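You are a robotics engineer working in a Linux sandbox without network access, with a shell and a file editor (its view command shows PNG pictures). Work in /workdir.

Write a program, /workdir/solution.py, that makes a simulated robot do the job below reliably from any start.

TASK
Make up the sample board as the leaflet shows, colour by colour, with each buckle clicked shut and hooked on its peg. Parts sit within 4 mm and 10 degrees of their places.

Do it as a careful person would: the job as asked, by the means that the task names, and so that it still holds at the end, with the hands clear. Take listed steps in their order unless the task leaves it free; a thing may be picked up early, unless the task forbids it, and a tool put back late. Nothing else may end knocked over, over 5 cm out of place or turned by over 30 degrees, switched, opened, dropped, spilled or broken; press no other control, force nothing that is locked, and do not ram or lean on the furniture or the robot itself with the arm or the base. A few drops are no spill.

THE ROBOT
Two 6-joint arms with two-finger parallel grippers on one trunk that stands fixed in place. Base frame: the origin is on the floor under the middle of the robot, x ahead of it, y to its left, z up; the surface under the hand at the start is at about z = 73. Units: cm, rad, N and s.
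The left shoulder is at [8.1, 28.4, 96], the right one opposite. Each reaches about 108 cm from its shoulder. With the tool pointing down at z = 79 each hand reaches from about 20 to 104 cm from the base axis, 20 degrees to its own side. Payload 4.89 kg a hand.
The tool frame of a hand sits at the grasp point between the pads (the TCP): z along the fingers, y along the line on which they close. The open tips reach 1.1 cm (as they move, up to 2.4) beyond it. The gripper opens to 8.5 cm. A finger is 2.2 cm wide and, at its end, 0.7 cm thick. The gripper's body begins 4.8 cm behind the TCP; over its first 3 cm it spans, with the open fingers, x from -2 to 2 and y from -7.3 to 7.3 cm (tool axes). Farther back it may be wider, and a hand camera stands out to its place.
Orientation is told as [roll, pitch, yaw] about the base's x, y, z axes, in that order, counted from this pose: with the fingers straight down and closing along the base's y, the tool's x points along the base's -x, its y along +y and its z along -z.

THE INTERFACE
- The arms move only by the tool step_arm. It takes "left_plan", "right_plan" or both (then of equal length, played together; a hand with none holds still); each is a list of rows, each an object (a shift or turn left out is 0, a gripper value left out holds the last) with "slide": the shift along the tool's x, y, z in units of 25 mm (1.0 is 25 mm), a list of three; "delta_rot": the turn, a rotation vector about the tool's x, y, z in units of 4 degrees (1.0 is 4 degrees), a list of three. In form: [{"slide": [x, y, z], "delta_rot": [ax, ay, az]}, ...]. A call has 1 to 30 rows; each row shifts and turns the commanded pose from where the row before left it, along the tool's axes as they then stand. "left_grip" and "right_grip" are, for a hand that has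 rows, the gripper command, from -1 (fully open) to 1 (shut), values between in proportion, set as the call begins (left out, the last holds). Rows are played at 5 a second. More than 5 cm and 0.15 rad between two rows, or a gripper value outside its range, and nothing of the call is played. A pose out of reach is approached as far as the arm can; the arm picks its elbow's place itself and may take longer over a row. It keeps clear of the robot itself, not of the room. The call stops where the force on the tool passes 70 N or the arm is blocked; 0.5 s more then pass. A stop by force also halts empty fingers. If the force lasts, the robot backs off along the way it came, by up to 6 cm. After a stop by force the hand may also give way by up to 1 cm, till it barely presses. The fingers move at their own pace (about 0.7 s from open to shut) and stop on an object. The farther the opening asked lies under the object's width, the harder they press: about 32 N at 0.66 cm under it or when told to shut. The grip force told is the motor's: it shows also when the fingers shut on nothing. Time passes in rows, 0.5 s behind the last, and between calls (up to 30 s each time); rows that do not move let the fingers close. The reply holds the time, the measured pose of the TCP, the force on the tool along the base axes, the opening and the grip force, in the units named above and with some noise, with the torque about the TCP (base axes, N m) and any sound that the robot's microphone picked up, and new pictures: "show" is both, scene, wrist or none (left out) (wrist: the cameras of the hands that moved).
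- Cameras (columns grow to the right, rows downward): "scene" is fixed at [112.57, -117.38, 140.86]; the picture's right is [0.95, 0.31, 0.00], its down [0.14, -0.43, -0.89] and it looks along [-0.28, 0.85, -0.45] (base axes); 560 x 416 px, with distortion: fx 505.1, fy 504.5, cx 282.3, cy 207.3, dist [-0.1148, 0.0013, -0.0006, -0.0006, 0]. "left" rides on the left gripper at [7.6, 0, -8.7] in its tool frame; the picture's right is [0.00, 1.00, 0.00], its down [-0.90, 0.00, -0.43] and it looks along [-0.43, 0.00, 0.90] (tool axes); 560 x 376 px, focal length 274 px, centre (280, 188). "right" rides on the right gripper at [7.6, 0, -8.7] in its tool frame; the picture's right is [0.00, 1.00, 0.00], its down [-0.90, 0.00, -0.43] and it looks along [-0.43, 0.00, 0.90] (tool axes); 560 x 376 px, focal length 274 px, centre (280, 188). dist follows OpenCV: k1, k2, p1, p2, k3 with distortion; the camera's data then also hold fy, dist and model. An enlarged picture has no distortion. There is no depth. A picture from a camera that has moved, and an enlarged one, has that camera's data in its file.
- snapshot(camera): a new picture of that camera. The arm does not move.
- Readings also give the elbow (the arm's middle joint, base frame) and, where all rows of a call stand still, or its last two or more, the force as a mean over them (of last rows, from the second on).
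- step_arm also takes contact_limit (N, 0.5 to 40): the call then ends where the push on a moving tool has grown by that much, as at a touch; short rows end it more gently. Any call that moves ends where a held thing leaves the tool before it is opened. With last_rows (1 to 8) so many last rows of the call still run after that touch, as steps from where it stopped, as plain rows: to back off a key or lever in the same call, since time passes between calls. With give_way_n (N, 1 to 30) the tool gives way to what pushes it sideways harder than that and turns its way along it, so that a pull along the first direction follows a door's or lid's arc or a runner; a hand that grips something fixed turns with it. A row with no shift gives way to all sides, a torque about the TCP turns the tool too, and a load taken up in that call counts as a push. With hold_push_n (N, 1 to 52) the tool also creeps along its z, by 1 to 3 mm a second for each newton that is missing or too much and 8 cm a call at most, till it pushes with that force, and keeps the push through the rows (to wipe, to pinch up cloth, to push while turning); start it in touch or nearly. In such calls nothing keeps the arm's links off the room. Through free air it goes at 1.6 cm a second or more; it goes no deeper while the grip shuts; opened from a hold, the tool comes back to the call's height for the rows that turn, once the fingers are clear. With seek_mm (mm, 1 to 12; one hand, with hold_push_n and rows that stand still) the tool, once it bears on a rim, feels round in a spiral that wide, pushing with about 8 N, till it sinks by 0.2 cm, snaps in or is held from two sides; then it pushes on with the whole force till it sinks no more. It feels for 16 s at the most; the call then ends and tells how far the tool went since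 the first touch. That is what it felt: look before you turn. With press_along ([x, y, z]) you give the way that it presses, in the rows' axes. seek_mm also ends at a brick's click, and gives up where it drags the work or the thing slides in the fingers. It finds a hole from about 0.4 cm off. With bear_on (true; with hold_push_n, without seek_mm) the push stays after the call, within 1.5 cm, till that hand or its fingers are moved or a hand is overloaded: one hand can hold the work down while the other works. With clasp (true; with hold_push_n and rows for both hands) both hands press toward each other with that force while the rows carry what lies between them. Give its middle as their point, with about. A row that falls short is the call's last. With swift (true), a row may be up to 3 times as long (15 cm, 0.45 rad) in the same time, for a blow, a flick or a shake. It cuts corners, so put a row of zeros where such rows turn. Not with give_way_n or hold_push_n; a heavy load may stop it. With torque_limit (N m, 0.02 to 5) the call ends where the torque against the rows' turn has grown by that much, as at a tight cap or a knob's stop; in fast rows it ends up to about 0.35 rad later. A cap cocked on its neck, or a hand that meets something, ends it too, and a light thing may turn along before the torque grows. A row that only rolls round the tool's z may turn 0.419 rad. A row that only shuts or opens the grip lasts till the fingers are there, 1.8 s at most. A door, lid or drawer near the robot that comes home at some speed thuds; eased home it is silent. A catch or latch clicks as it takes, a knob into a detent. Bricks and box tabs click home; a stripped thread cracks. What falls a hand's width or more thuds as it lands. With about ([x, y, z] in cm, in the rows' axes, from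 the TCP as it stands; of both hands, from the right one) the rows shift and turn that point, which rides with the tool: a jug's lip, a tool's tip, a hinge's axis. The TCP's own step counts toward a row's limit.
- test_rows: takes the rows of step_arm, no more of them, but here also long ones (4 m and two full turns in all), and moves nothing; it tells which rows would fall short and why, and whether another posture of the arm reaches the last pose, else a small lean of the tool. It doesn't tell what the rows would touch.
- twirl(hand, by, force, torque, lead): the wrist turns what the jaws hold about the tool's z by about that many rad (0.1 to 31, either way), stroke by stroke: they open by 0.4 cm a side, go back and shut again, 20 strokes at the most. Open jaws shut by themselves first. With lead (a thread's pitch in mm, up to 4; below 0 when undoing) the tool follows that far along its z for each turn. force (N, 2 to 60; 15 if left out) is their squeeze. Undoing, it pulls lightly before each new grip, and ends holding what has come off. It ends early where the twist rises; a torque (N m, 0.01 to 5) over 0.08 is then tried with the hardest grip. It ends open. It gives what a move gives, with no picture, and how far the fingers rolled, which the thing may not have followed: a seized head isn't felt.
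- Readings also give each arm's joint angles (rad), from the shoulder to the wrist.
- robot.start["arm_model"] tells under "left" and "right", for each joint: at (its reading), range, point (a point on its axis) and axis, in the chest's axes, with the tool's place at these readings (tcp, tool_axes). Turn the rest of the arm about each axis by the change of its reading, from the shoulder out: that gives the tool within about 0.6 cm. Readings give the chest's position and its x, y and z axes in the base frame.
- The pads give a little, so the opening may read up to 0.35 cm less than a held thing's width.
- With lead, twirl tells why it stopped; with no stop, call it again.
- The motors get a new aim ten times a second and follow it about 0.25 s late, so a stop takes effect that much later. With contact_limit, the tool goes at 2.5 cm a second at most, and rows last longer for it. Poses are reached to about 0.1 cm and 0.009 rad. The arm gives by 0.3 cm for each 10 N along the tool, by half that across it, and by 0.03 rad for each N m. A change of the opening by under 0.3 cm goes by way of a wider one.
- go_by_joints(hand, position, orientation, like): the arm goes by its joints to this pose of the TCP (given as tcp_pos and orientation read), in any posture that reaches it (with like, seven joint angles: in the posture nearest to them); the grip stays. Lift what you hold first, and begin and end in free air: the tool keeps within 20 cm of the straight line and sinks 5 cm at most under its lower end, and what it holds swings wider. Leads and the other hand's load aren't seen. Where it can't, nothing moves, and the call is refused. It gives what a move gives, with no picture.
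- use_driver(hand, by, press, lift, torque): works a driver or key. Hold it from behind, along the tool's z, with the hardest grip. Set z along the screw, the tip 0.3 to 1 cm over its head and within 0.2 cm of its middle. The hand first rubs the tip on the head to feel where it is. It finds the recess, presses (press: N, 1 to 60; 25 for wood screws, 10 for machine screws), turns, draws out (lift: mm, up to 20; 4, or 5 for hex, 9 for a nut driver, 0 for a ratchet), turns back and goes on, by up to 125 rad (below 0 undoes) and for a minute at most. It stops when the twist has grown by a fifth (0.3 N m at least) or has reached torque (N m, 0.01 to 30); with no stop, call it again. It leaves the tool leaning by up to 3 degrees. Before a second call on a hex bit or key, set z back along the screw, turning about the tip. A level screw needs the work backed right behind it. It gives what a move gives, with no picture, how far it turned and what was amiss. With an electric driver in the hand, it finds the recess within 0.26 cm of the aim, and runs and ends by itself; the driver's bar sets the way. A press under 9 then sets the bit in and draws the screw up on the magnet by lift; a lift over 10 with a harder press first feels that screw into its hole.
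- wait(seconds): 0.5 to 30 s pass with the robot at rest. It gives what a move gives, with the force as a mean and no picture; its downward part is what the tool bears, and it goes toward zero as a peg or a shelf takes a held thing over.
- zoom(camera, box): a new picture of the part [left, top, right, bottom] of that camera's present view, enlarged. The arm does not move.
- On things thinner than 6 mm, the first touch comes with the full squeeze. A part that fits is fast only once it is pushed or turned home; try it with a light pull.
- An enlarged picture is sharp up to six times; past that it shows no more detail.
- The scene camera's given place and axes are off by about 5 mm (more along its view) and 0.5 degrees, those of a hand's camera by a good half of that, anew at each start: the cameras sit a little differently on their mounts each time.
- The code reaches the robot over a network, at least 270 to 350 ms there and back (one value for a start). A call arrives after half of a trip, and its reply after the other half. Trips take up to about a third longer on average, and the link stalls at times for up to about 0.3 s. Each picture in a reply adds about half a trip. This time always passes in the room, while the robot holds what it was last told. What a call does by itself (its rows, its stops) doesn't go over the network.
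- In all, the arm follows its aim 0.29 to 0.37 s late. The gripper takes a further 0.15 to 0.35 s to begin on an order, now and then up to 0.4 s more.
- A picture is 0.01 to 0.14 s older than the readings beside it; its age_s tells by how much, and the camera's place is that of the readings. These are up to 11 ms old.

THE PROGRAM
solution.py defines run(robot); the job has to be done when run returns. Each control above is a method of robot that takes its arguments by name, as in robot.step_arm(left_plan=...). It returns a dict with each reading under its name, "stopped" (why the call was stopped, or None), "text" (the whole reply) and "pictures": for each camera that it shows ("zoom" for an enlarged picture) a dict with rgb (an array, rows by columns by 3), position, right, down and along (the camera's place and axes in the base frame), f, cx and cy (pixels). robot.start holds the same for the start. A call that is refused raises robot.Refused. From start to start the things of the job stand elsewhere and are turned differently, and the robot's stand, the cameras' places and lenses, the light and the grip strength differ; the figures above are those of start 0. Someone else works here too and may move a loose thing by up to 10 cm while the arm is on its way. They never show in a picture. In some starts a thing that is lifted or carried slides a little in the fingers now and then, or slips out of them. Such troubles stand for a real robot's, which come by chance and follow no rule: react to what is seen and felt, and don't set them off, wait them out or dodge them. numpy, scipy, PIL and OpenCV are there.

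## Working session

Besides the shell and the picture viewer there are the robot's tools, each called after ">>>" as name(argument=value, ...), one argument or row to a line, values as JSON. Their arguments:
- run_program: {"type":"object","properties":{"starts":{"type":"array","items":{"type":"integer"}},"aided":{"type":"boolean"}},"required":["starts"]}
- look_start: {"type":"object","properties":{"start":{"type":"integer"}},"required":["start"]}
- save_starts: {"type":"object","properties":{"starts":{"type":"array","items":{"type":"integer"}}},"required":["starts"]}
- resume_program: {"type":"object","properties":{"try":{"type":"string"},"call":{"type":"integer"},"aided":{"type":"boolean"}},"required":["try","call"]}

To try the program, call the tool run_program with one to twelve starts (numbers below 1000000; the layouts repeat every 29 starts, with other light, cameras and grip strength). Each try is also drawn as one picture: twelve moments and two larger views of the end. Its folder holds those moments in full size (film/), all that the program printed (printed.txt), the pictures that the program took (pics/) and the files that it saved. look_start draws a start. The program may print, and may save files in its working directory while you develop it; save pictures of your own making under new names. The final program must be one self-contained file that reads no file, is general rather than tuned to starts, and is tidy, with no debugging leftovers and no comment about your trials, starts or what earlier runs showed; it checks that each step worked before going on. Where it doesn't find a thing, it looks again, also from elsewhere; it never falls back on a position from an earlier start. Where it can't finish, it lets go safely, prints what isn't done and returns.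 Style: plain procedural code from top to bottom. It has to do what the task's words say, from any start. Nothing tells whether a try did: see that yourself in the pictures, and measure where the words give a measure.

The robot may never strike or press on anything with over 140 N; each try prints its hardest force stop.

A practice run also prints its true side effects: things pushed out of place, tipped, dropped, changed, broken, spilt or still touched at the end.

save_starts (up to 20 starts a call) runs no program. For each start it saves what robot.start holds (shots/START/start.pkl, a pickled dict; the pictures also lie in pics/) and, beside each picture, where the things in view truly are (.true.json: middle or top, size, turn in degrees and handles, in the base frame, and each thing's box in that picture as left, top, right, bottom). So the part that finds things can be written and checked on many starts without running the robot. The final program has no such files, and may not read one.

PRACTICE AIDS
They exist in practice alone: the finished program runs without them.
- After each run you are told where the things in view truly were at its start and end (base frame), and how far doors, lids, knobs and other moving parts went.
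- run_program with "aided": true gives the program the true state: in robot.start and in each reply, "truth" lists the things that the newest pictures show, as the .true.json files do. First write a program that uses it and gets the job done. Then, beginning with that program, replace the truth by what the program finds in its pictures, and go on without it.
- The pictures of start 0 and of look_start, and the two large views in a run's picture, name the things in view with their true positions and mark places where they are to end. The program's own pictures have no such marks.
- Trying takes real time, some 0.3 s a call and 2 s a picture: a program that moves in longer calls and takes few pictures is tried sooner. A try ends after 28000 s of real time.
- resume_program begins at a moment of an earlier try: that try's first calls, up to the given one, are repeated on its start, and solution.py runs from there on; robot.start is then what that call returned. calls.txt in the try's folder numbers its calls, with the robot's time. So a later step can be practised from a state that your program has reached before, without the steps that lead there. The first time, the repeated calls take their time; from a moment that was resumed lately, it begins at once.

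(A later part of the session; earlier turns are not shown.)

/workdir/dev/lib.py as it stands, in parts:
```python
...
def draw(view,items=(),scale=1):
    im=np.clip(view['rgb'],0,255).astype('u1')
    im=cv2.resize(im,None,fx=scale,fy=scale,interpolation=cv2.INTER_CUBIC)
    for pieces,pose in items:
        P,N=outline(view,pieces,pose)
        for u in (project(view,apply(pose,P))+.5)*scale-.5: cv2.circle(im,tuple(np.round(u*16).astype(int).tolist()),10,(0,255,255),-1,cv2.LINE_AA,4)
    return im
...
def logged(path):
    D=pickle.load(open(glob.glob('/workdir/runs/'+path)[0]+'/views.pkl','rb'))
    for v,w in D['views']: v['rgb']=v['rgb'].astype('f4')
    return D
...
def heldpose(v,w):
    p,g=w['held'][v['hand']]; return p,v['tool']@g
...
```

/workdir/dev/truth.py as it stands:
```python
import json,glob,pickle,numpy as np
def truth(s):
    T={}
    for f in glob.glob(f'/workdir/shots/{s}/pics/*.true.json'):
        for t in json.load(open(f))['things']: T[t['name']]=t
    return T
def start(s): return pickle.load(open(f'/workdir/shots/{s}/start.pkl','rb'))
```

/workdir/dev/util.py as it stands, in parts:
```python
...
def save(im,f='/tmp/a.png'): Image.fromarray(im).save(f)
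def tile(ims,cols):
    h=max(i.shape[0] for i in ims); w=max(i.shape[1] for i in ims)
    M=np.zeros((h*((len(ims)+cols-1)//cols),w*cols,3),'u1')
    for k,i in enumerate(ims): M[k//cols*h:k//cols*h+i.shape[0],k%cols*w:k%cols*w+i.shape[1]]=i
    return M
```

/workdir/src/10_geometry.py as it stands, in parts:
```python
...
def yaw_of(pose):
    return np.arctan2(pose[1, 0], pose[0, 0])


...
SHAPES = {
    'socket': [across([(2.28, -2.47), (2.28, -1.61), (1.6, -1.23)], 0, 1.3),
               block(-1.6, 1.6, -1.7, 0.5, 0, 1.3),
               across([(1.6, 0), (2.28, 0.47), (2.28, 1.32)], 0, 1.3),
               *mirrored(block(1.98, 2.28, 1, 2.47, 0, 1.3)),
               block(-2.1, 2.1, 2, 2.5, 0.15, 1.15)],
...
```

>>> run_program(
  starts=[2,4,5,7,8,10,13,16,17,19,21,28],
  aided=true,
)

```text
start 2: the program ran to its end; ended at 118 s after 55 calls; force stops 0; side effects: none; picture: runs/018_start2/film.png
truly, at the start (base frame, cm): sample board middle [76.7, -13.2, 74.2], turned -36.0 degrees; red buckle socket middle [100.1, -38.0, 73.6], turned -30.0 degrees; red cord toggle middle [56.4, -14.3, 74.7], turned -38.0 degrees; yellow buckle socket middle [67.1, 9.8, 73.6], turned -32.0 degrees; yellow cord toggle middle [85.6, -46.4, 74.7], turned 42.0 degrees; green buckle socket middle [97.6, -25.6, 73.6], turned -83.0 degrees; green cord toggle middle [68.8, -34.6, 74.7], turned -76.0 degrees; black buckle socket middle [57.4, 14.2, 73.6], turned -13.0 degrees; black cord toggle middle [46.6, 0.9, 74.7], turned 29.0 degrees; blue sign middle [73.5, 16.3, 76.5], turned -3.0 degrees; red buckle clip middle [57.6, 1.1, 73.6], turned -62.0 degrees; yellow buckle clip middle [89.6, -32.8, 73.6], turned -43.0 degrees; green buckle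 clip middle [48.8, -8.3, 73.6], turned -64.0 degrees; black buckle clip middle [80.5, -41.1, 73.6], turned -86.0 degrees; sign rest middle [73.5, 16.3, 73.7], turned -3.0 degrees; green webbing roll middle [77.3, 31.3, 76.7], turned 45.0 degrees
truly, at the end (base frame, cm): sample board middle [76.7, -13.2, 74.2], turned -36.0 degrees; red buckle socket middle [100.1, -38.0, 73.6], turned -30.0 degrees; red cord toggle middle [56.4, -14.3, 74.7], turned -38.0 degrees; yellow buckle socket middle [67.1, 9.8, 73.6], turned -32.0 degrees; yellow cord toggle middle [85.6, -46.4, 74.7], turned 42.0 degrees; green buckle socket middle [97.6, -25.6, 73.6], turned -83.0 degrees; green cord toggle middle [68.8, -34.6, 74.7], turned -76.0 degrees; black buckle socket middle [57.4, 14.2, 73.6], turned -13.0 degrees; black cord toggle middle [46.6, 0.9, 74.7], turned 29.0 degrees; blue sign middle [73.5, 16.3, 76.5], turned -3.0 degrees; red buckle clip middle [57.6, 1.1, 73.6], turned -62.0 degrees; yellow buckle clip middle [89.6, -32.8, 73.6], turned -43.0 degrees; green buckle clip middle [48.8, -8.3, 73.6], turned -64.0 degrees; black buckle clip middle [80.5, -41.1, 73.6], turned -86.0 degrees
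no hand can get a view of the place
no hand can get a view of the place
no hand can get a view of the place
Not done: red socket, yellow socket, green socket, black socket, red clip, yellow clip, green clip, black clip, red toggle, yellow toggle, green toggle, black toggle, blue sign

start 4: the program ran to its end; ended at 1011 s after 478 calls; force stops 0; side effects: none; picture: runs/018_start4/film.png
truly, at the start (base frame, cm): sample board middle [83.3, -15.5, 74.2], turned -37.0 degrees; red buckle socket middle [108.4, -36.9, 73.6], turned -45.0 degrees; red cord toggle middle [68.5, -25.4, 74.7], turned 58.0 degrees; yellow buckle socket middle [76.7, 7.0, 73.6], turned -56.0 degrees; yellow cord toggle middle [89.6, -37.8, 74.7], turned -142.0 degrees; green buckle socket middle [106.9, -22.6, 73.6], turned -51.0 degrees; green cord toggle middle [64.5, 12.8, 74.7], turned -118.0 degrees; black buckle socket middle [61.3, 7.5, 73.6], turned -48.0 degrees; black cord toggle middle [81.2, -38.7, 74.7], turned 98.0 degrees; blue sign middle [69.9, 17.0, 76.5], turned -12.0 degrees; red buckle clip middle [64.4, -1.0, 73.6], turned -59.0 degrees; yellow buckle clip middle [97.5, -31.0, 73.6], turned -28.0 degrees; green buckle clip middle [54.4, -9.1, 73.6], turned -39.0 degrees; black buckle clip middle [93.2, -42.4, 73.6], turned -46.0 degrees; sign rest middle [69.9, 17.0, 73.7], turned -12.0 degrees; green webbing roll middle [84.4, 31.3, 76.7], turned 45.0 degrees
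truly, at the end (base frame, cm): sample board middle [83.5, -15.2, 74.2], turned -37.0 degrees; red buckle socket middle [74.6, -8.9, 74.8], turned -37.0 degrees; red cord toggle middle [77.6, -5.0, 75.9], turned 145.0 degrees; yellow buckle socket middle [80.5, -13.2, 74.9], turned -38.0 degrees; yellow cord toggle middle [83.3, -9.4, 75.9], turned -37.0 degrees; green buckle socket middle [86.2, -17.5, 74.9], turned -37.0 degrees; green cord toggle middle [89.0, -13.8, 75.9], turned 143.0 degrees; black buckle socket middle [91.9, -22.0, 74.8], turned -37.0 degrees; black cord toggle middle [94.8, -18.1, 75.9], turned -38.0 degrees; blue sign middle [88.1, -9.3, 77.2], turned 143.0 degrees; red buckle clip middle [73.3, -10.6, 74.8], turned -37.0 degrees; yellow buckle clip middle [79.1, -15.0, 74.9], turned -38.0 degrees; green buckle clip middle [84.8, -19.3, 74.9], turned -37.0 degrees; black buckle clip middle [90.6, -23.8, 74.8], turned -37.0 degrees
The board is made up.

start 5: the program ran to its end; ended at 911 s after 464 calls; force stops 0; side effects: none; picture: runs/018_start5/film.png
truly, at the start (base frame, cm): sample board middle [82.2, -19.1, 74.2], turned -44.0 degrees; red buckle socket middle [101.3, -44.8, 73.6], turned -46.0 degrees; red cord toggle middle [84.9, -42.5, 74.7], turned -175.0 degrees; yellow buckle socket middle [68.7, -3.3, 73.6], turned -75.0 degrees; yellow cord toggle middle [88.2, -5.7, 74.7], turned -177.0 degrees; green buckle socket middle [105.4, -26.9, 73.6], turned -49.0 degrees; green cord toggle middle [83.6, -37.9, 74.7], turned -118.0 degrees; black buckle socket middle [60.7, 8.7, 73.6], turned -27.0 degrees; black cord toggle middle [61.7, -27.5, 74.7], turned -36.0 degrees; blue sign middle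 [68.7, 19.1, 76.5], turned 27.0 degrees; red buckle clip middle [57.9, -17.7, 73.6], turned -57.0 degrees; yellow buckle clip middle [95.2, -35.1, 73.6], turned -42.0 degrees; green buckle clip middle [54.3, -7.0, 73.6], turned -19.0 degrees; black buckle clip middle [91.1, -46.7, 73.6], turned -67.0 degrees; sign rest middle [68.7, 19.1, 73.7], turned 27.0 degrees; green webbing roll middle [80.8, 27.8, 76.7], turned 45.0 degrees
truly, at the end (base frame, cm): sample board middle [82.4, -18.8, 74.2], turned -44.0 degrees; red buckle socket middle [74.6, -11.4, 74.8], turned -44.0 degrees; red cord toggle middle [77.9, -8.0, 75.9], turned 135.0 degrees; yellow buckle socket middle [79.7, -16.4, 74.8], turned -44.0 degrees; yellow cord toggle middle [83.1, -13.0, 75.9], turned 136.0 degrees; green buckle socket middle [84.9, -21.5, 74.8], turned -44.0 degrees; green cord toggle middle [88.2, -18.0, 75.9], turned 136.0 degrees; black buckle socket middle [90.0, -26.4, 74.8], turned -44.0 degrees; black cord toggle middle [93.4, -23.0, 75.9], turned 135.0 degrees; blue sign middle [87.8, -13.4, 77.2], turned -44.0 degrees; red buckle clip middle [73.0, -13.0, 74.8], turned -44.0 degrees; yellow buckle clip middle [78.1, -18.0, 74.8], turned -44.0 degrees; green buckle clip middle [83.4, -23.1, 74.8], turned -44.0 degrees; black buckle clip middle [88.5, -28.0, 74.8], turned -44.0 degrees
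The board is made up.

start 7: the program ran to its end; ended at 931 s after 461 calls; force stops 0; side effects: none; picture: runs/018_start7/film.png
truly, at the start (base frame, cm): sample board middle [79.4, -15.5, 74.2], turned -46.0 degrees; red buckle socket middle [93.5, -41.4, 73.6], turned -65.0 degrees; red cord toggle middle [60.5, -17.9, 74.7], turned 48.0 degrees; yellow buckle socket middle [65.0, 7.4, 73.6], turned -67.0 degrees; yellow cord toggle middle [86.0, -39.8, 74.7], turned -42.0 degrees; green buckle socket middle [99.4, -29.3, 73.6], turned -44.0 degrees; green cord toggle middle [69.1, -23.9, 74.7], turned 110.0 degrees; black buckle socket middle [52.5, 10.3, 73.6], turned -32.0 degrees; black cord toggle middle [74.0, 4.9, 74.7], turned -134.0 degrees; blue sign middle [66.1, 20.4, 76.5], turned 9.0 degrees; red buckle clip middle [60.5, -1.3, 73.6], turned -18.0 degrees; yellow buckle clip middle [90.3, -32.3, 73.6], turned -32.0 degrees; green buckle clip middle [52.4, -9.6, 73.6], turned -12.0 degrees; black buckle clip middle [78.0, -36.4, 73.6], turned -29.0 degrees; sign rest middle [66.1, 20.4, 73.7], turned 9.0 degrees; green webbing roll middle [77.3, 31.3, 76.7], turned 45.0 degrees
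truly, at the end (base frame, cm): sample board middle [79.7, -15.2, 74.2], turned -46.0 degrees; red buckle socket middle [72.1, -7.6, 74.9], turned -46.0 degrees; red cord toggle middle [75.5, -4.2, 75.9], turned -46.0 degrees; yellow buckle socket middle [77.1, -12.7, 74.9], turned -46.0 degrees; yellow cord toggle middle [80.5, -9.4, 75.9], turned -47.0 degrees; green buckle socket middle [82.1, -17.9, 74.9], turned -46.0 degrees; green cord toggle middle [85.5, -14.6, 75.9], turned 132.0 degrees; black buckle socket middle [87.0, -23.1, 74.9], turned -46.0 degrees; black cord toggle middle [90.6, -19.8, 75.9], turned -46.0 degrees; blue sign middle [85.3, -10.0, 77.2], turned -46.0 degrees; red buckle clip middle [70.5, -9.2, 74.9], turned -46.0 degrees; yellow buckle clip middle [75.5, -14.3, 74.9], turned -46.0 degrees; green buckle clip middle [80.5, -19.4, 74.9], turned -46.0 degrees; black buckle clip middle [85.4, -24.6, 74.9], turned -46.0 degrees
the black clip is not where it should be
The board is made up.

start 8: the program ran to its end; ended at 1481 s after 710 calls; force stops 0; side effects: none; picture: runs/018_start8/film.png
truly, at the start (base frame, cm): sample board middle [84.6, -9.9, 74.2], turned -50.0 degrees; red buckle socket middle [108.8, -33.2, 73.6], turned -49.0 degrees; red cord toggle middle [55.9, -4.8, 74.7], turned 107.0 degrees; yellow buckle socket middle [73.6, 11.0, 73.6], turned -50.0 degrees; yellow cord toggle middle [71.4, -18.3, 74.7], turned 64.0 degrees; green buckle socket middle [107.9, -20.4, 73.6], turned -24.0 degrees; green cord toggle middle [72.9, -24.4, 74.7], turned -149.0 degrees; black buckle socket middle [58.8, 11.9, 73.6], turned -8.0 degrees; black cord toggle middle [93.9, -0.4, 74.7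], turned -71.0 degrees; blue sign middle [69.7, 19.2, 76.5], turned 6.0 degrees; red buckle clip middle [66.8, 3.8, 73.6], turned -58.0 degrees; yellow buckle clip middle [99.7, -27.6, 73.6], turned -67.0 degrees; green buckle clip middle [62.5, -10.3, 73.6], turned -40.0 degrees; black buckle clip middle [95.0, -36.6, 73.6], turned -54.0 degrees; sign rest middle [69.7, 19.2, 73.7], turned 6.0 degrees; green webbing roll middle [87.9, 34.8, 76.7], turned 45.0 degrees
truly, at the end (base frame, cm): sample board middle [84.9, -9.7, 74.2], turned -50.0 degrees; red buckle socket middle [77.9, -1.6, 74.9], turned -50.0 degrees; red cord toggle middle [81.5, 1.5, 75.9], turned 127.0 degrees; yellow buckle socket middle [82.5, -7.1, 74.9], turned -50.0 degrees; yellow cord toggle middle [86.1, -4.0, 75.9], turned 131.0 degrees; green buckle socket middle [87.1, -12.5, 74.9], turned -50.0 degrees; green cord toggle middle [90.7, -9.5, 75.9], turned 129.0 degrees; black buckle socket middle [91.7, -18.1, 74.9], turned -50.0 degrees; black cord toggle middle [95.4, -15.1, 75.9], turned -50.0 degrees; blue sign middle [90.7, -4.7, 77.8], turned -50.0 degrees; red buckle clip middle [76.2, -3.1, 74.9], turned -50.0 degrees; yellow buckle clip middle [80.8, -8.5, 74.9], turned -50.0 degrees; green buckle clip middle [85.4, -13.9, 74.9], turned -50.0 degrees; black buckle clip middle [90.0, -19.5, 74.9], turned -50.0 degrees
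stopped in row 11 (left hand): the held thing left the tool; the commanded pose is now the measured one
the blue sign has slipped out of the fingers
the blue sign is not where it should be
the blue sign is not where it should be
the blue sign is not where it should be
the blue sign is not where it should be
the blue sign is not where it should be
the blue sign is not where it should be
Not done: blue sign

start 10: the program ran to its end; ended at 1746 s after 909 calls; force stops 0; side effects: none; picture: runs/018_start10/film.png
truly, at the start (base frame, cm): sample board middle [87.9, -7.5, 74.2], turned 141.0 degrees; red buckle socket middle [110.6, -30.8, 73.6], turned -42.0 degrees; red cord toggle middle [87.7, -36.9, 74.7], turned -170.0 degrees; yellow buckle socket middle [73.1, 9.8, 73.6], turned -29.0 degrees; yellow cord toggle middle [102.6, -40.0, 74.7], turned 78.0 degrees; green buckle socket middle [108.4, -17.3, 73.6], turned -17.0 degrees; green cord toggle middle [75.6, -22.6, 74.7], turned 65.0 degrees; black buckle socket middle [65.9, 13.9, 73.6], turned -5.0 degrees; black cord toggle middle [90.5, -30.2, 74.7], turned 122.0 degrees; blue sign middle [77.3, 22.1, 76.5], turned -8.0 degrees; red buckle clip middle [69.9, -11.6, 73.6], turned -49.0 degrees; yellow buckle clip middle [103.4, -27.0, 73.6], turned -23.0 degrees; green buckle clip middle [61.7, -1.9, 73.6], turned -31.0 degrees; black buckle clip middle [96.1, -35.8, 73.6], turned -34.0 degrees; sign rest middle [77.3, 22.1, 73.7], turned -8.0 degrees; green webbing roll middle [87.9, 34.9, 76.7], turned 45.0 degrees
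truly, at the end (base frame, cm): sample board middle [87.7, -7.7, 74.2], turned 141.0 degrees; red buckle socket middle [96.3, -14.4, 74.8], turned 140.0 degrees; red cord toggle middle [93.2, -18.1, 75.9], turned 141.0 degrees; yellow buckle socket middle [90.6, -9.8, 74.9], turned 141.0 degrees; yellow cord toggle middle [87.7, -13.6, 75.9], turned -39.0 degrees; green buckle socket middle [85.1, -5.3, 74.9], turned 140.0 degrees; green cord toggle middle [82.0, -9.0, 75.9], turned 142.0 degrees; black buckle socket middle [79.5, -0.8, 74.9], turned 140.0 degrees; black cord toggle middle [76.4, -4.4, 75.9], turned 140.0 degrees; blue sign middle [82.9, -13.6, 77.2], turned -39.0 degrees; red buckle clip middle [97.7, -12.7, 74.8], turned 140.0 degrees; yellow buckle clip middle [92.0, -8.1, 74.9], turned 141.0 degrees; green buckle clip middle [86.5, -3.6, 74.9], turned 140.0 degrees; black buckle clip middle [80.9, 0.9, 74.9], turned 140.0 degrees
the right hand fell short of its goal
the yellow toggle does not go into its place as it is held
the black toggle lies otherwise than thought
no hand can take: black toggle
no hand can take: black toggle
the blue sign is not where it should be
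Not done: black toggle

start 13: the program ran to its end; ended at 966 s after 496 calls; force stops 0; side effects: none; picture: runs/018_start13/film.png
truly, at the start (base frame, cm): sample board middle [71.4, 52.4, 74.2], turned 1.0 degrees; red buckle socket middle [104.6, 63.6, 73.6], turned 23.0 degrees; red cord toggle middle [47.7, 36.7, 74.7], turned -28.0 degrees; yellow buckle socket middle [51.9, 62.7, 73.6], turned -13.0 degrees; yellow cord toggle middle [74.3, 67.8, 74.7], turned -10.0 degrees; green buckle socket middle [96.5, 66.1, 73.6], turned -32.0 degrees; green cord toggle middle [72.2, 31.5, 74.7], turned -111.0 degrees; black buckle socket middle [39.0, 45.2, 73.6], turned 15.0 degrees; black cord toggle middle [92.6, 46.2, 74.7], turned 119.0 degrees; blue sign middle [43.0, 64.5, 76.5], turned 46.0 degrees; red buckle clip middle [49.6, 51.1, 73.6], turned -11.0 degrees; yellow buckle clip middle [94.5, 53.1, 73.6], turned 39.0 degrees; green buckle clip middle [57.0, 37.4, 73.6], turned -5.0 degrees; black buckle clip middle [100.9, 42.2, 73.6], turned 12.0 degrees; sign rest middle [43.0, 64.5, 73.7], turned 46.0 degrees; green webbing roll middle [42.5, 86.8, 76.7], turned 90.0 degrees
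truly, at the end (base frame, cm): sample board middle [71.4, 52.7, 74.2], turned 1.0 degrees; red buckle socket middle [60.7, 52.2, 74.8], turned 1.0 degrees; red cord toggle middle [60.5, 57.0, 75.9], turned 0.0 degrees; yellow buckle socket middle [67.8, 52.4, 74.9], turned 1.0 degrees; yellow cord toggle middle [67.8, 57.2, 75.9], turned -2.0 degrees; green buckle socket middle [74.9, 52.5, 74.8], turned 1.0 degrees; green cord toggle middle [75.0, 57.4, 75.9], turned 1.0 degrees; black buckle socket middle [82.3, 52.8, 74.8], turned 1.0 degrees; black cord toggle middle [82.1, 57.5, 75.9], turned -180.0 degrees; blue sign middle [71.3, 60.2, 77.2], turned 1.0 degrees; red buckle clip middle [60.8, 49.9, 74.8], turned 1.0 degrees; yellow buckle clip middle [67.9, 50.2, 74.9], turned 1.0 degrees; green buckle clip middle [75.0, 50.3, 74.8], turned 1.0 degrees; black buckle clip middle [82.3, 50.6, 74.8], turned 1.0 degrees; sign rest middle [43.0, 64.5, 73.7], turned 46.0 degrees
The board is made up.

start 16: the program ran to its end; ended at 1523 s after 753 calls; force stops 0; side effects: none; picture: runs/018_start16/film.png
truly, at the start (base frame, cm): sample board middle [80.0, -9.9, 74.2], turned 140.0 degrees; red buckle socket middle [98.2, -38.7, 73.6], turned -19.0 degrees; red cord toggle middle [64.3, 2.7, 74.7], turned -29.0 degrees; yellow buckle socket middle [70.0, 10.3, 73.6], turned -68.0 degrees; yellow cord toggle middle [95.6, -20.8, 74.7], turned 71.0 degrees; green buckle socket middle [100.3, -25.1, 73.6], turned -39.0 degrees; green cord toggle middle [78.7, -27.1, 74.7], turned -50.0 degrees; black buckle socket middle [51.1, 8.6, 73.6], turned -33.0 degrees; black cord toggle middle [49.8, -7.9, 74.7], turned 131.0 degrees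; blue sign middle [59.0, 18.6, 76.5], turned 22.0 degrees; red buckle clip middle [58.0, -11.4, 73.6], turned -70.0 degrees; yellow buckle clip middle [92.5, -32.1, 73.6], turned -33.0 degrees; green buckle clip middle [56.4, -0.5, 73.6], turned -50.0 degrees; black buckle clip middle [73.5, -34.8, 73.6], turned -69.0 degrees; sign rest middle [59.0, 18.6, 73.7], turned 22.0 degrees; green webbing roll middle [77.3, 31.3, 76.7], turned 45.0 degrees
truly, at the end (base frame, cm): sample board middle [79.8, -10.1, 74.2], turned 140.0 degrees; red buckle socket middle [88.2, -16.9, 74.8], turned 141.0 degrees; red cord toggle middle [85.2, -20.5, 75.9], turned 136.0 degrees; yellow buckle socket middle [82.7, -12.2, 74.8], turned 141.0 degrees; yellow cord toggle middle [79.6, -16.0, 75.9], turned 140.0 degrees; green buckle socket middle [77.2, -7.6, 74.9], turned 140.0 degrees; green cord toggle middle [74.1, -11.4, 75.9], turned 135.0 degrees; black buckle socket middle [71.6, -3.0, 74.9], turned 140.0 degrees; black cord toggle middle [68.5, -6.7, 75.9], turned -43.0 degrees; blue sign middle [75.0, -15.9, 77.2], turned -40.0 degrees; red buckle clip middle [89.6, -15.1, 74.8], turned 141.0 degrees; yellow buckle clip middle [84.1, -10.5, 74.8], turned 141.0 degrees; green buckle clip middle [78.6, -5.9, 74.9], turned 140.0 degrees; black buckle clip middle [73.0, -1.3, 74.9], turned 140.0 degrees
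the yellow toggle does not go into its place as it is held
Not done: green toggle

start 17: the program ran to its end; ended at 1435 s after 714 calls; force stops 0; side effects: none; picture: runs/018_start17/film.png
truly, at the start (base frame, cm): sample board middle [87.0, -13.2, 74.2], turned -129.0 degrees; red buckle socket middle [108.6, -27.0, 73.6], turned -62.0 degrees; red cord toggle middle [66.0, -12.5, 74.7], turned 53.0 degrees; yellow buckle socket middle [71.9, 15.0, 73.6], turned -52.0 degrees; yellow cord toggle middle [99.8, -34.2, 74.7], turned -135.0 degrees; green buckle socket middle [104.3, -21.1, 73.6], turned -39.0 degrees; green cord toggle middle [85.0, 7.2, 74.7], turned -77.0 degrees; black buckle socket middle [62.8, 20.3, 73.6], turned -48.0 degrees; black cord toggle middle [56.5, -0.4, 74.7], turned 86.0 degrees; blue sign middle [71.8, 29.1, 76.5], turned 53.0 degrees; red buckle clip middle [65.9, -4.9, 73.6], turned -47.0 degrees; yellow buckle clip middle [97.7, -25.1, 73.6], turned -50.0 degrees; green buckle clip middle [62.4, 4.0, 73.6], turned -38.0 degrees; black buckle clip middle [90.2, -34.4, 73.6], turned -76.0 degrees; green webbing roll middle [84.4, 38.4, 76.7], turned 45.0 degrees; sign rest middle [71.8, 29.1, 73.7], turned 53.0 degrees
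truly, at the end (base frame, cm): sample board middle [87.2, -13.3, 74.2], turned -129.0 degrees; red buckle socket middle [93.9, -4.8, 74.8], turned -129.0 degrees; red cord toggle middle [64.7, 3.4, 74.7], turned -3.0 degrees; yellow buckle socket middle [89.3, -10.4, 74.8], turned -129.0 degrees; yellow cord toggle middle [92.9, -13.4, 75.9], turned -131.0 degrees; green buckle socket middle [84.7, -16.0, 74.9], turned -130.0 degrees; green cord toggle middle [88.4, -19.1, 75.9], turned -130.0 degrees; black buckle socket middle [80.2, -21.5, 74.8], turned -129.0 degrees; black cord toggle middle [83.8, -24.6, 75.9], turned 51.0 degrees; blue sign middle [93.1, -18.1, 77.2], turned 51.0 degrees; red buckle clip middle [92.2, -3.4, 74.8], turned -129.0 degrees; yellow buckle clip middle [87.6, -9.0, 74.8], turned -129.0 degrees; green buckle clip middle [83.0, -14.6, 74.9], turned -130.0 degrees; black buckle clip middle [76.2, -18.0, 75.3], turned -129.0 degrees
the black clip does not go into its place as it is held
the black clip does not go into its place as it is held
the black clip does not go into its place as it is held
the black clip does not go into its place as it is held
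the black clip does not go into its place as it is held
the black clip does not go into its place as it is held
the black clip does not go into its place as it is held
the black clip does not go into its place as it is held
the black clip does not go into its place as it is held
the black clip does not go into its place as it is held
the black clip does not go into its place as it is held
the black clip does not go into its place as it is held
the black clip does not go into its place as it is held
the black clip does not go into its place as it is held
the red toggle does not go into its place as it is held
the red toggle does not go into its place as it is held
the red toggle does not go into its place as it is held
the red toggle does not go into its place as it is held
the red toggle does not go into its place as it is held
Not done: black clip, red toggle

start 19: the program ran to its end; ended at 1602 s after 843 calls; force stops 0; side effects: none; picture: runs/018_start19/film.png
truly, at the start (base frame, cm): sample board middle [87.7, -12.4, 74.2], turned -86.0 degrees; red buckle socket middle [86.6, -44.2, 73.6], turned -82.0 degrees; red cord toggle middle [66.6, -29.8, 74.7], turned 124.0 degrees; yellow buckle socket middle [94.1, 8.0, 73.6], turned -103.0 degrees; yellow cord toggle middle [73.9, -23.7, 74.7], turned 4.0 degrees; green buckle socket middle [95.8, -39.3, 73.6], turned -91.0 degrees; green cord toggle middle [73.2, -8.1, 74.7], turned -34.0 degrees; black buckle socket middle [78.9, 20.9, 73.6], turned -84.0 degrees; black cord toggle middle [65.5, -6.9, 74.7], turned -180.0 degrees; blue sign middle [93.4, 16.0, 76.5], turned -28.0 degrees; red buckle clip middle [69.5, -1.4, 73.6], turned -80.0 degrees; yellow buckle clip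 middle [82.5, -35.4, 73.6], turned -105.0 degrees; green buckle clip middle [77.7, 10.2, 73.6], turned -62.0 degrees; black buckle clip middle [72.7, -42.5, 73.6], turned -107.0 degrees; sign rest middle [93.4, 16.0, 73.7], turned -28.0 degrees
truly, at the end (base frame, cm): sample board middle [88.0, -12.4, 74.2], turned -86.0 degrees; red buckle socket middle [87.1, -1.6, 74.8], turned -86.0 degrees; red cord toggle middle [69.6, -12.3, 74.7], turned 180.0 degrees; yellow buckle socket middle [87.6, -8.9, 74.9], turned -86.0 degrees; yellow cord toggle middle [92.3, -8.4, 75.9], turned -86.0 degrees; green buckle socket middle [88.1, -16.0, 74.9], turned -87.0 degrees; green cord toggle middle [92.8, -15.7, 75.9], turned 93.0 degrees; black buckle socket middle [88.6, -23.1, 74.8], turned -86.0 degrees; black cord toggle middle [93.3, -22.9, 75.9], turned 94.0 degrees; blue sign middle [95.7, -12.3, 77.8], turned -86.0 degrees; red buckle clip middle [84.8, -1.7, 74.8], turned -86.0 degrees; yellow buckle clip middle [85.4, -9.0, 74.9], turned -86.0 degrees; green buckle clip middle [85.8, -16.1, 74.9], turned -87.0 degrees; black buckle clip middle [86.4, -23.2, 74.8], turned -86.0 degrees
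the red toggle does not go into its place as it is held
the red toggle does not go into its place as it is held
the red toggle does not go into its place as it is held
the red toggle does not go into its place as it is held
the red toggle does not go into its place as it is held
the blue sign is not seen in the fingers
the blue sign is not seen in the fingers
the blue sign is not seen in the fingers
the blue sign is not seen in the fingers
the blue sign is not seen in the fingers
the blue sign is not seen in the fingers
the blue sign is not seen in the fingers
the blue sign is not seen in the fingers
the blue sign is not seen in the fingers
the blue sign is not seen in the fingers
the blue sign is not seen in the fingers
the blue sign is not seen in the fingers
the blue sign is not seen in the fingers
the blue sign is not seen in the fingers
Not done: red toggle, blue sign

start 21: the program ran to its end; ended at 1086 s after 528 calls; force stops 0; side effects: none; picture: runs/018_start21/film.png
truly, at the start (base frame, cm): sample board middle [75.1, 53.4, 74.2], turned 11.0 degrees; red buckle socket middle [105.4, 46.2, 73.6], turned 27.0 degrees; red cord toggle middle [96.3, 30.8, 74.7], turned 135.0 degrees; yellow buckle socket middle [53.5, 58.6, 73.6], turned -5.0 degrees; yellow cord toggle middle [99.2, 53.1, 74.7], turned -92.0 degrees; green buckle socket middle [98.0, 61.9, 73.6], turned 14.0 degrees; green cord toggle middle [55.5, 31.4, 74.7], turned 6.0 degrees; black buckle socket middle [41.0, 44.2, 73.6], turned 18.0 degrees; black cord toggle middle [55.5, 39.2, 74.7], turned 146.0 degrees; blue sign middle [40.2, 65.8, 76.5], turned 76.0 degrees; red buckle clip middle [50.3, 47.5, 73.6], turned -14.0 degrees; yellow buckle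 clip middle [86.7, 35.3, 73.6], turned 3.0 degrees; green buckle clip middle [45.8, 34.5, 73.6], turned 18.0 degrees; black buckle clip middle [96.8, 43.1, 73.6], turned -43.0 degrees; sign rest middle [40.2, 65.8, 73.7], turned 76.0 degrees; green webbing roll middle [42.5, 81.8, 76.7], turned 90.0 degrees
truly, at the end (base frame, cm): sample board middle [75.0, 53.6, 74.2], turned 11.0 degrees; red buckle socket middle [64.5, 51.4, 74.9], turned 11.0 degrees; red cord toggle middle [63.6, 56.0, 75.9], turned -170.0 degrees; yellow buckle socket middle [71.6, 52.8, 74.9], turned 11.0 degrees; yellow cord toggle middle [70.7, 57.4, 75.9], turned 11.0 degrees; green buckle socket middle [78.5, 54.1, 74.9], turned 11.0 degrees; green cord toggle middle [77.7, 58.8, 75.9], turned 6.0 degrees; black buckle socket middle [85.7, 55.5, 74.9], turned 11.0 degrees; black cord toggle middle [84.8, 60.2, 75.9], turned 10.0 degrees; blue sign middle [73.6, 61.0, 77.2], turned 10.0 degrees; red buckle clip middle [65.0, 49.2, 74.9], turned 11.0 degrees; yellow buckle clip middle [72.0, 50.6, 74.9], turned 11.0 degrees; green buckle clip middle [79.0, 51.9, 74.9], turned 11.0 degrees; black buckle clip middle [86.1, 53.3, 74.9], turned 11.0 degrees; sign rest middle [40.2, 65.8, 73.7], turned 76.0 degrees
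the green toggle is not where it should be
the red toggle is not seen in the fingers
The board is made up.

start 28: the program ran to its end; ended at 1785 s after 867 calls; force stops 0; side effects: none; picture: runs/018_start28/film.png
truly, at the start (base frame, cm): sample board middle [79.3, -13.2, 74.2], turned 143.0 degrees; red buckle socket middle [107.6, -24.9, 73.6], turned -35.0 degrees; red cord toggle middle [95.5, -39.8, 74.7], turned -36.0 degrees; yellow buckle socket middle [72.0, 11.1, 73.6], turned -59.0 degrees; yellow cord toggle middle [73.2, -26.2, 74.7], turned 134.0 degrees; green buckle socket middle [104.2, -18.2, 73.6], turned -40.0 degrees; green cord toggle middle [67.8, -25.2, 74.7], turned -62.0 degrees; black buckle socket middle [57.0, 17.8, 73.6], turned -34.0 degrees; black cord toggle middle [52.6, 13.0, 74.7], turned 14.0 degrees; blue sign middle [72.1, 22.3, 76.5], turned 20.0 degrees; red buckle clip middle [61.6, 3.7, 73.6], turned -47.0 degrees; yellow buckle clip middle [96.4, -26.0, 73.6], turned -41.0 degrees; green buckle clip middle [50.3, -2.9, 73.6], turned -57.0 degrees; black buckle clip middle [85.5, -40.8, 73.6], turned -58.0 degrees; sign rest middle [72.1, 22.3, 73.7], turned 20.0 degrees; green webbing roll middle [80.8, 34.8, 76.7], turned 45.0 degrees
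truly, at the end (base frame, cm): sample board middle [79.0, -13.4, 74.2], turned 143.0 degrees; red buckle socket middle [87.7, -19.7, 74.9], turned 144.0 degrees; red cord toggle middle [84.8, -23.6, 75.9], turned 143.0 degrees; yellow buckle socket middle [81.9, -15.5, 74.8], turned 143.0 degrees; yellow cord toggle middle [79.1, -19.2, 75.9], turned 143.0 degrees; green buckle socket middle [76.2, -11.1, 74.9], turned 143.0 degrees; green cord toggle middle [73.3, -14.9, 75.9], turned 140.0 degrees; black buckle socket middle [70.5, -6.8, 74.8], turned 143.0 degrees; black cord toggle middle [67.7, -10.5, 75.9], turned -41.0 degrees; blue sign middle [74.5, -19.5, 77.2], turned -37.0 degrees; red buckle clip middle [89.0, -17.9, 74.9], turned 144.0 degrees; yellow buckle clip middle [83.3, -13.7, 74.8], turned 143.0 degrees; green buckle clip middle [77.6, -9.3, 74.9], turned 143.0 degrees; black buckle clip middle [71.8, -5.0, 74.8], turned 143.0 degrees
no hand can take: black toggle
no hand can take: black toggle
the blue sign is not where it should be
Not done: yellow toggle, black toggle
```

```bash
cd /workdir; cat runs/018_start2/log.txt; cat > dev/fl.sh <<'E'
#!/bin/sh
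grep -v "settle\| touch\| board \[0.[6-9]" /workdir/runs/$1/log.txt | sed 's/np.float64//g; s/  */ /g'
E
chmod +x dev/fl.sh; dev/fl.sh 018_start17 | grep -n "black clip" | head -5; dev/fl.sh 018_start17 | awk '/PLAN \(.black clip/{f=1} f' | head -40
```

```text
   8.2 c4 v0 leaflet [89.19 -7.51] 1.0
  32.2 c16 v4 cal right 0.015 [ 76.71 -13.27] -36.14
  38.2 c17 v4 TROUBLE refind_board no hand can get a view of the place
  48.2 c23 v6 leaflet [89.41 -7.07] 0.83
  71.9 c35 v10 cal right 0.011 [ 76.68 -13.29] -36.22
  78.0 c36 v10 TROUBLE refind_board no hand can get a view of the place
  88.1 c42 v12 leaflet [89.8  -7.62] 0.8
 112.0 c54 v16 cal right 0.016 [ 76.7  -13.26] -36.2
 118.0 c55 v16 TROUBLE refind_board no hand can get a view of the place
 118.0 c55 v16 END 
red socket [44.31 -6.12 -1.26] yaw 6 tilt 90 
yellow socket [-17.69  13.15  -1.26] yaw 4 tilt 90 
green socket [20.6   2.44 -1.26] yaw -47 tilt 90 
black socket [-42.52  11.01  -1.26] yaw 23 tilt 90 
red clip [-13.06   2.72  -1.26] yaw -26 tilt 90 
yellow clip [25.56 -5.89 -1.26] yaw -7 tilt 90 
green clip [-29.05 -10.06  -1.26] yaw -28 tilt 90 
black clip [  8.67 -17.96  -1.26] yaw -50 tilt 90 
red toggle [ -4.98 -17.44  -1.21] yaw -2 tilt 0 
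yellow toggle [ 30.31 -26.25  -1.21] yaw 78 tilt 0 
green toggle [  2.59 -26.58  -1.21] yaw -40 tilt 0 
black toggle [-43.44 -10.91  -1.21] yaw 65 tilt 0 
blue sign [-19.93  14.4   -0.71] yaw 33 tilt 0
5: 101.1 c41 v11 scan ['black clip']
6: 108.4 c44 v12 confirm black clip [0.75] err [ 0.03 -0. 0.05] yaw -0 tilt 90/0
43: 436.8 c195 v37 PLAN ('black clip', 'right', 'cost 0.7 lean 0', False, False) 0.4s
44: 445.7 c200 v38 part black clip [0.85] moved [-0.03 0.01] err [0. 0.01 0.05] yaw -1 tilt 90/0
48: 474.2 c213 v40 TROUBLE seat_part the black clip does not go into its place as it is held
 436.8 c195 v37 PLAN ('black clip', 'right', 'cost 0.7 lean 0', False, False) 0.4s
 445.7 c200 v38 part black clip [0.85] moved [-0.03 0.01] err [0. 0.01 0.05] yaw -1 tilt 90/0
 462.9 c209 v40 grip 0.43 0.68 slid [ 0.85 0. -0.17] [-0. 17.8 -0. ] err [-0.53 0.4 0.39] yaw -0 tilt 86/18
 471.8 c212 v40 lower 0.88
 471.8 c212 v40 push_in False [-0.22 -3.73 0.88] [1. 1. 0.7]
 474.2 c213 v40 TROUBLE seat_part the black clip does not go into its place as it is held
 476.3 c214 v40 TROUBLE put_down no free place for the black clip
 476.3 c214 v40 TROUBLE seat_part the black clip does not go into its place as it is held
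 478.7 c215 v40 TROUBLE put_down no free place for the black clip
 478.7 c215 v40 TROUBLE seat_part the black clip does not go into its place as it is held
 481.1 c216 v40 TROUBLE put_down no free place for the black clip
 481.1 c216 v40 TROUBLE seat_part the black clip does not go into its place as it is held
 483.4 c217 v40 TROUBLE put_down no free place for the black clip
 483.4 c217 v40 TROUBLE seat_part the black clip does not go into its place as it is held
 485.9 c218 v40 TROUBLE put_down no free place for the black clip
 485.9 c218 v40 TROUBLE seat_part the black clip does not go into its place as it is held
 488.3 c219 v40 TROUBLE put_down no free place for the black clip
 488.3 c219 v40 TROUBLE seat_part the black clip does not go into its place as it is held
 490.7 c220 v40 TROUBLE put_down no free place for the black clip
 490.7 c220 v40 TROUBLE seat_part the black clip does not go into its place as it is held
 493.1 c221 v40 TROUBLE put_down no free place for the black clip
 493.1 c221 v40 TROUBLE seat_part the black clip does not go into its place as it is held
 495.5 c222 v40 TROUBLE put_down no free place for the black clip
 495.5 c222 v40 TROUBLE seat_part the black clip does not go into its place as it is held
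 497.9 c223 v40 TROUBLE put_down no free place for the black clip
 497.9 c223 v40 TROUBLE seat_part the black clip does not go into its place as it is held
 500.3 c224 v40 TROUBLE put_down no free place for the black clip
 500.3 c224 v40 TROUBLE seat_part the black clip does not go into its place as it is held
 502.7 c225 v40 TROUBLE put_down no free place for the black clip
 502.7 c225 v40 TROUBLE seat_part the black clip does not go into its place as it is held
 505.1 c226 v40 TROUBLE put_down no free place for the black clip
 505.1 c226 v40 TROUBLE seat_part the black clip does not go into its place as it is held
 507.5 c227 v40 TROUBLE put_down no free place for the black clip
 517.0 c231 v40 PLAN ('yellow clip', 'right', 'cost 0.7 lean 35', False, False) 0.3s
 530.2 c237 v41 part yellow clip [0.86] moved [ 0.04 -0.05] err [0.01 0.03 0.05] yaw -1 tilt 90/0
 563.4 c250 v43 grip 0.72 0.84 slid [0.1 0.03 0.09] [-0.1 -0.1 0. ] err [ 0.06 -0.07 0.17] yaw -0 tilt 87/0
 578.9 c256 v43 push_in False [ 0.17 -3.64 0.16] [-0.1 -0.5 -0.2]
 585.8 c262 v45 grip 0.73 0.8 slid [-0.19 0.01 0.21] [-0. -2.7 -0. ] err [-0.04 -0.04 -0.06] yaw -0 tilt 87/3
 599.5 c268 v45 ! heard: snap [array([-3.8, 2.8, -1.1])]
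 602.3 c268 v45 push_in True [0.02 0.1 0.02] [-3.8 2.8 -1.1]
```

```bash
cd /workdir; cat > /tmp/t2.py <<'E'
import sys; sys.path.insert(0,'/workdir/dev')
from lib import *
D=logged('018_start17'); ims=[]
for k in (38,39,40,43):
    v,w=D['views'][k]
    it=[]
    if w['held'][v['hand']]: p,P=heldpose(v,w); it=[(SHAPES[p[1]],P)]
    ims.append(draw(v,it))
save(tile(ims,2))
D=logged('018_start2'); v,w=D['views'][4]
print(w['hands'],w['board'][:3,3],w['leaflet'][:3,3],yaw_of(w['leaflet']),{k:x for k,x in w['reply'].items() if 'tcp' in k or 'joint' in k}, w['arms']['left']['base'])
E
OMP_NUM_THREADS=1 python3 /tmp/t2.py; cat runs/018_start2/calls.txt | sed -n 14,20p | cut -c1-300
```

```text
['right', 'left'] [ 76.721 -13.379  74.21 ] [89.186 -7.506 73.   ] -0.78081131086289 {'left_tcp_pos': [39.97, 50.75, 111.21], 'left_joint angles': [-0.648, -0.407, 0.0, 1.969, 1.562, 1.567, -0.398], 'right_tcp_pos': [74.07, -20.44, 93.56], 'right_joint angles': [0.019, 0.496, 0.0, 1.573, 2.238, 1.283, 1.03], "right joints allow a turn about the tool's z of": [1.92, -4.014]} [ 5.99 42.   95.99]
14 30.9 s step_arm
15 32.2 s step_arm
16 32.6 s zoom
17 38.2 s step_arm
18 43.0 s step_arm
19 44.3 s step_arm
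20 44.8 s snapshot
```

View /tmp/a.png

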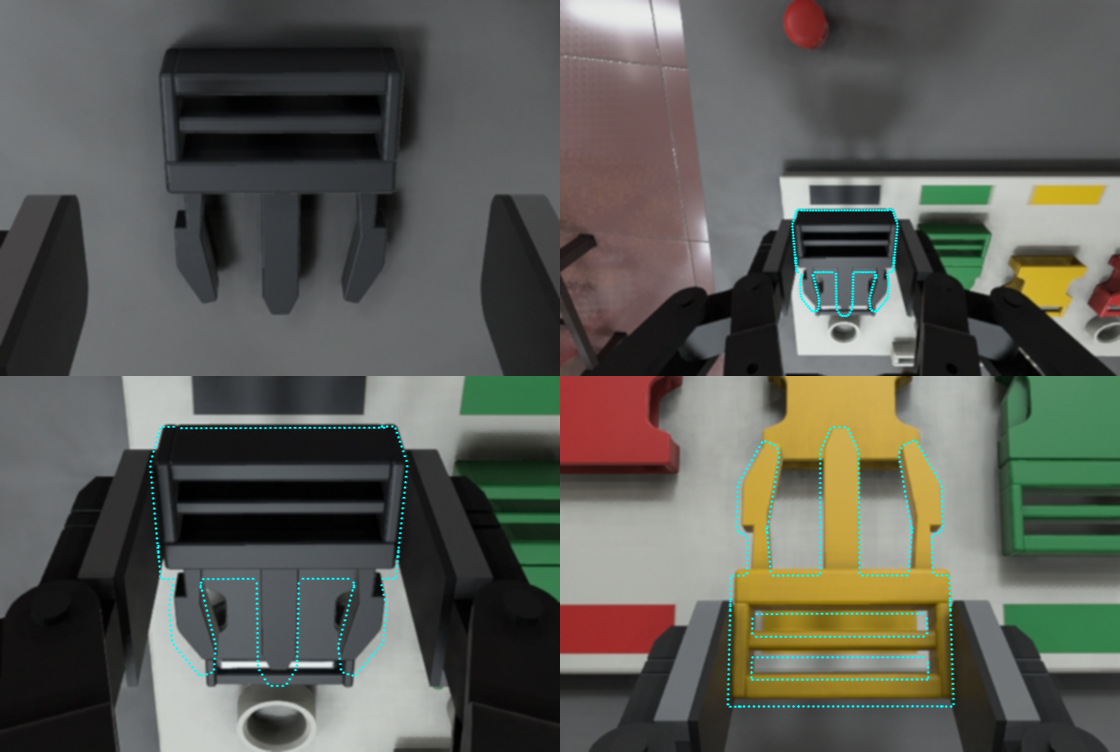

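```bash
cd /workdir; dev/fl.sh 018_start17 | awk '/PLAN \(.red toggle/{f=1} f' | head -22; echo ======19; dev/fl.sh 018_start19 | awk '/PLAN \(.red toggle/{f=1} f' | head -16;  dev/fl.sh 018_start19 | awk '/PLAN \(.blue sign/{f=1} f' | head -16; echo =====8; dev/fl.sh 018_start8 | awk '/PLAN \(.blue sign/{f=1} f' | head -30
```

```text
 890.4 c410 v68 PLAN ('red toggle', 'right', 'cost 1.2 lean 30', False, False) 1.0s
 899.4 c415 v69 part red toggle [0.97] moved [ 0.13 -0.05] err [ 0.07 0.1 -0. ] yaw 1 tilt 0/0
 917.2 c424 v70 board [0.24] [0. 0.] -0.0
 918.9 c426 v71 grip 0.8 0.93 slid [-0.08 0.03 0.12] [-0.1 -0.9 0.2] err [ 0.18 0.08 -0.05] yaw 0 tilt 1/1
 927.8 c432 v73 board [0.27] [0. 0.] -0.0
 929.5 c434 v74 grip 0.9 0.92 slid [0. 0.01 0.01] [-0. -0. 0.] err [ 0.18 0.1 -0.01] yaw 9 tilt 0/0
 938.2 c440 v76 board [0.28] [-0. 0.] -0.0
 939.8 c442 v77 grip 0.95 0.93 slid [-0.01 0.01 0. ] [-0. -0. 0.] err [ 0.17 0.03 -0.06] yaw 10 tilt 0/0
 948.5 c448 v79 board [0.27] [0. 0.] 0.0
 950.3 c450 v80 grip 0.93 0.88 slid [-0.01 0. -0. ] [-0. -0. 0.] err [0.19 0.03 0.01] yaw 9 tilt 0/0
 954.6 c453 v81 TROUBLE seat_part the red toggle does not go into its place as it is held
 963.4 c457 v82 grip 0.95 0.93 slid [ 0.01 0. -0.01] [-0. 0. 0.] err [ 0.15 -0.18 -0.01] yaw 9 tilt 0/0
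 980.7 c465 v83 confirm red toggle [0.97] err [-0.02 0.09 -0. ] yaw 1 tilt 0/0
 980.7 c465 v83 PLAN ('red toggle', 'right', 'cost 1.2 lean 30', False, False) 1.1s
 991.7 c470 v84 part red toggle [0.97] moved [-0.12 -0.08] err [-0.14 0.01 -0. ] yaw 1 tilt 0/0
1010.2 c478 v85 board [0.25] [0. 0.] 0.0
1011.9 c480 v86 grip 0.92 0.84 slid [-0. 0.02 0.01] [-0. -0. 0.] err [0.07 0.05 0.03] yaw 15 tilt 1/0
1020.5 c486 v88 board [0.2] [0. 0.] 0.0
1022.3 c488 v89 grip 0.84 0.92 slid [-0.06 0.02 0.29] [-0.1 -1.5 0.2] err [ 0.25 0.07 -0.04] yaw 12 tilt 1/1
1031.0 c494 v91 board [0.28] [ 0. -0.] -0.0
1032.7 c496 v92 grip 0.92 0.95 slid [ 0.03 0.01 -0.06] [-0. 0.1 0. ] err [ 0.15 0.01 -0.04] yaw 12 tilt 1/0
1041.4 c502 v94 board [0.28] [0. 0.] 0.0
======19
 896.7 c436 v73 PLAN ('red toggle', 'right', 'cost 0.9 lean 20', False, False) 0.8s
 906.7 c441 v74 part red toggle [0.95] moved [-0.08 0.01] err [ 0.03 0.03 -0. ] yaw 0 tilt 0/0
 923.8 c449 v75 board [0.35] [0. 0.] -0.0
 925.5 c451 v76 grip 0.93 0.98 slid [-0.02 -0.01 0. ] [ 0. -0. -0.] err [0.05 0.03 0.07] yaw 0 tilt 0/0
 934.9 c457 v78 board [0.35] [0. 0.] -0.0
 936.7 c459 v79 grip 0.98 0.98 slid [-0.01 -0. 0.01] [ 0. -0. -0.] err [0.09 0.02 0.02] yaw 1 tilt 1/0
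 946.2 c465 v81 board [0.37] [ 0. -0.] 0.0
 947.9 c467 v82 grip 0.96 1.0 slid [-0.04 -0. 0.05] [ 0. -0.7 -0. ] err [0.11 0.05 0.06] yaw 1 tilt 0/1
 957.2 c473 v84 board [0.36] [0. 0.] -0.0
 959.0 c475 v85 grip 0.95 0.98 slid [-0. -0. 0.01] [ 0. 0.2 -0. ] err [0.13 0.04 0.03] yaw 1 tilt 1/0
 963.6 c478 v86 TROUBLE seat_part the red toggle does not go into its place as it is held
 972.4 c482 v87 grip 0.96 0.93 slid [0. 0. 0.01] [-0. -0. 0.] err [-0.09 0.13 0. ] yaw 1 tilt 1/0
 996.6 c493 v89 confirm red toggle [0.97, 0.97] err [-0.05 0.13 0. ] yaw 0 tilt 0/0
 996.6 c493 v89 PLAN ('red toggle', 'right', 'cost 0.9 lean 20', False, False) 1.1s
1005.3 c498 v90 part red toggle [0.98] moved [-0.01 -0.09] err [-0.06 0.04 0. ] yaw 0 tilt 0/0
1022.9 c506 v91 board [0.35] [0. 0.] -0.0
1383.1 c717 v152 PLAN ('blue sign', 'left', 'cost 0.5 lean 0', False, True) 3.7s
1407.3 c724 v153 part blue sign [0.77] moved [0. 0.] err [-0.04 0.03 -0. ] yaw -0 tilt 0/0
1427.2 c733 v154 grip 0.5 0.87 slid [ 1.21 -0.02 0.99] [-0. 8.1 0.4] err [-0.4 0.7 -1.06] yaw 0 tilt 0/8
1468.5 c748 v155 board [0.45] [0. 0.] 0.0
1470.3 c750 v156 TROUBLE check_grip the blue sign is not seen in the fingers
1472.9 c751 v156 TROUBLE put_down no clear way for the right hand
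1475.9 c754 v157 board [0.44] [0. 0.] 0.0
1477.6 c756 v158 TROUBLE check_grip the blue sign is not seen in the fingers
1480.2 c757 v158 TROUBLE put_down no clear way for the right hand
1483.2 c760 v159 board [0.45] [0. 0.] 0.0
1485.0 c762 v160 TROUBLE check_grip the blue sign is not seen in the fingers
1487.7 c763 v160 TROUBLE put_down no clear way for the right hand
1490.6 c766 v161 board [0.49] [0. 0.] 0.0
1492.3 c768 v162 TROUBLE check_grip the blue sign is not seen in the fingers
1494.9 c769 v162 TROUBLE put_down no clear way for the right hand
1497.9 c772 v163 board [0.41] [0. 0.] 0.0
=====8
 843.5 c429 v80 PLAN ('blue sign', 'left', 'cost 0.3 lean 20', False, False) 0.1s
 853.6 c434 v81 part blue sign [0.76] moved [-0.02 0.02] err [-0. 0.03 -0. ] yaw -0 tilt 0/0
 863.1 c439 v81 ! stopped in row 11 (left hand): the held thing left the tool; the commanded pose is now the measured one [array([-0.6, -0.2, 1. ])]
 866.0 c439 v81 TROUBLE follow stopped in row 11 (left hand): the held thing left the tool; the commanded pose is now the measured one
 871.2 c443 v82 scan ['blue sign err [-0.12 -0.02 -0. ] yaw 0 tilt 0/0']
 878.1 c446 v83 confirm blue sign [0.76] err [-0.02 -0.04 -0. ] yaw 1 tilt 0/0
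 878.1 c446 v83 PLAN ('blue sign', 'left', 'cost 0.3 lean 20', False, False) 0.1s
 887.5 c451 v84 part blue sign [0.75] moved [-0.03 -0.01] err [-0.05 -0.04 -0. ] yaw 0 tilt 0/0
 904.8 c461 v86 grip 0.51 0.73 slid [-0.5 -0. 0.39] [-0. -6.8 -0.2] err [ 0.17 -0.2 -0.17] yaw 0 tilt 0/7
 912.9 c464 v86 lower 0.47
 912.9 c464 v86 fit_in True [0.07 0.04 0.47]
 919.5 c469 v87 TROUBLE check_part the blue sign is not where it should be
 989.3 c504 v98 scan ['blue sign err [ 0.29 0.37 -0.59] yaw -5 tilt 6/0']
1007.0 c509 v99 confirm blue sign [0.77] err [ 0.33 0.22 -0.59] yaw -5 tilt 6/0
1007.0 c509 v99 PLAN ('blue sign', 'left', 'cost 0.4 lean 25', False, False) 0.1s
1026.8 c516 v100 TROUBLE check_part the blue sign is not where it should be
1097.6 c551 v111 scan ['blue sign err [ 0.34 0.36 -0.59] yaw -5 tilt 6/0']
1115.2 c556 v112 confirm blue sign [0.77] err [ 0.3 0.28 -0.59] yaw -5 tilt 6/0
1115.2 c556 v112 PLAN ('blue sign', 'left', 'cost 0.4 lean 25', False, False) 0.1s
1134.7 c563 v113 TROUBLE check_part the blue sign is not where it should be
1205.2 c598 v124 scan ['blue sign err [ 0.32 0.33 -0.59] yaw -5 tilt 6/0']
1223.0 c603 v125 confirm blue sign [0.76] err [ 0.31 0.26 -0.59] yaw -5 tilt 6/0
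1223.0 c603 v125 PLAN ('blue sign', 'left', 'cost 0.4 lean 25', False, False) 0.1s
1242.5 c610 v126 TROUBLE check_part the blue sign is not where it should be
1313.2 c645 v137 scan ['blue sign err [ 0.3 0.39 -0.59] yaw -5 tilt 6/0']
1330.4 c650 v138 confirm blue sign [0.76] err [ 0.31 0.24 -0.59] yaw -5 tilt 6/0
1330.4 c650 v138 PLAN ('blue sign', 'left', 'cost 0.4 lean 25', False, False) 0.1s
1350.0 c657 v139 TROUBLE check_part the blue sign is not where it should be
1420.1 c692 v150 scan ['blue sign err [ 0.33 0.39 -0.59] yaw -5 tilt 6/0']
1437.5 c697 v151 confirm blue sign [0.78] err [ 0.32 0.31 -0.59] yaw -5 tilt 6/0
```

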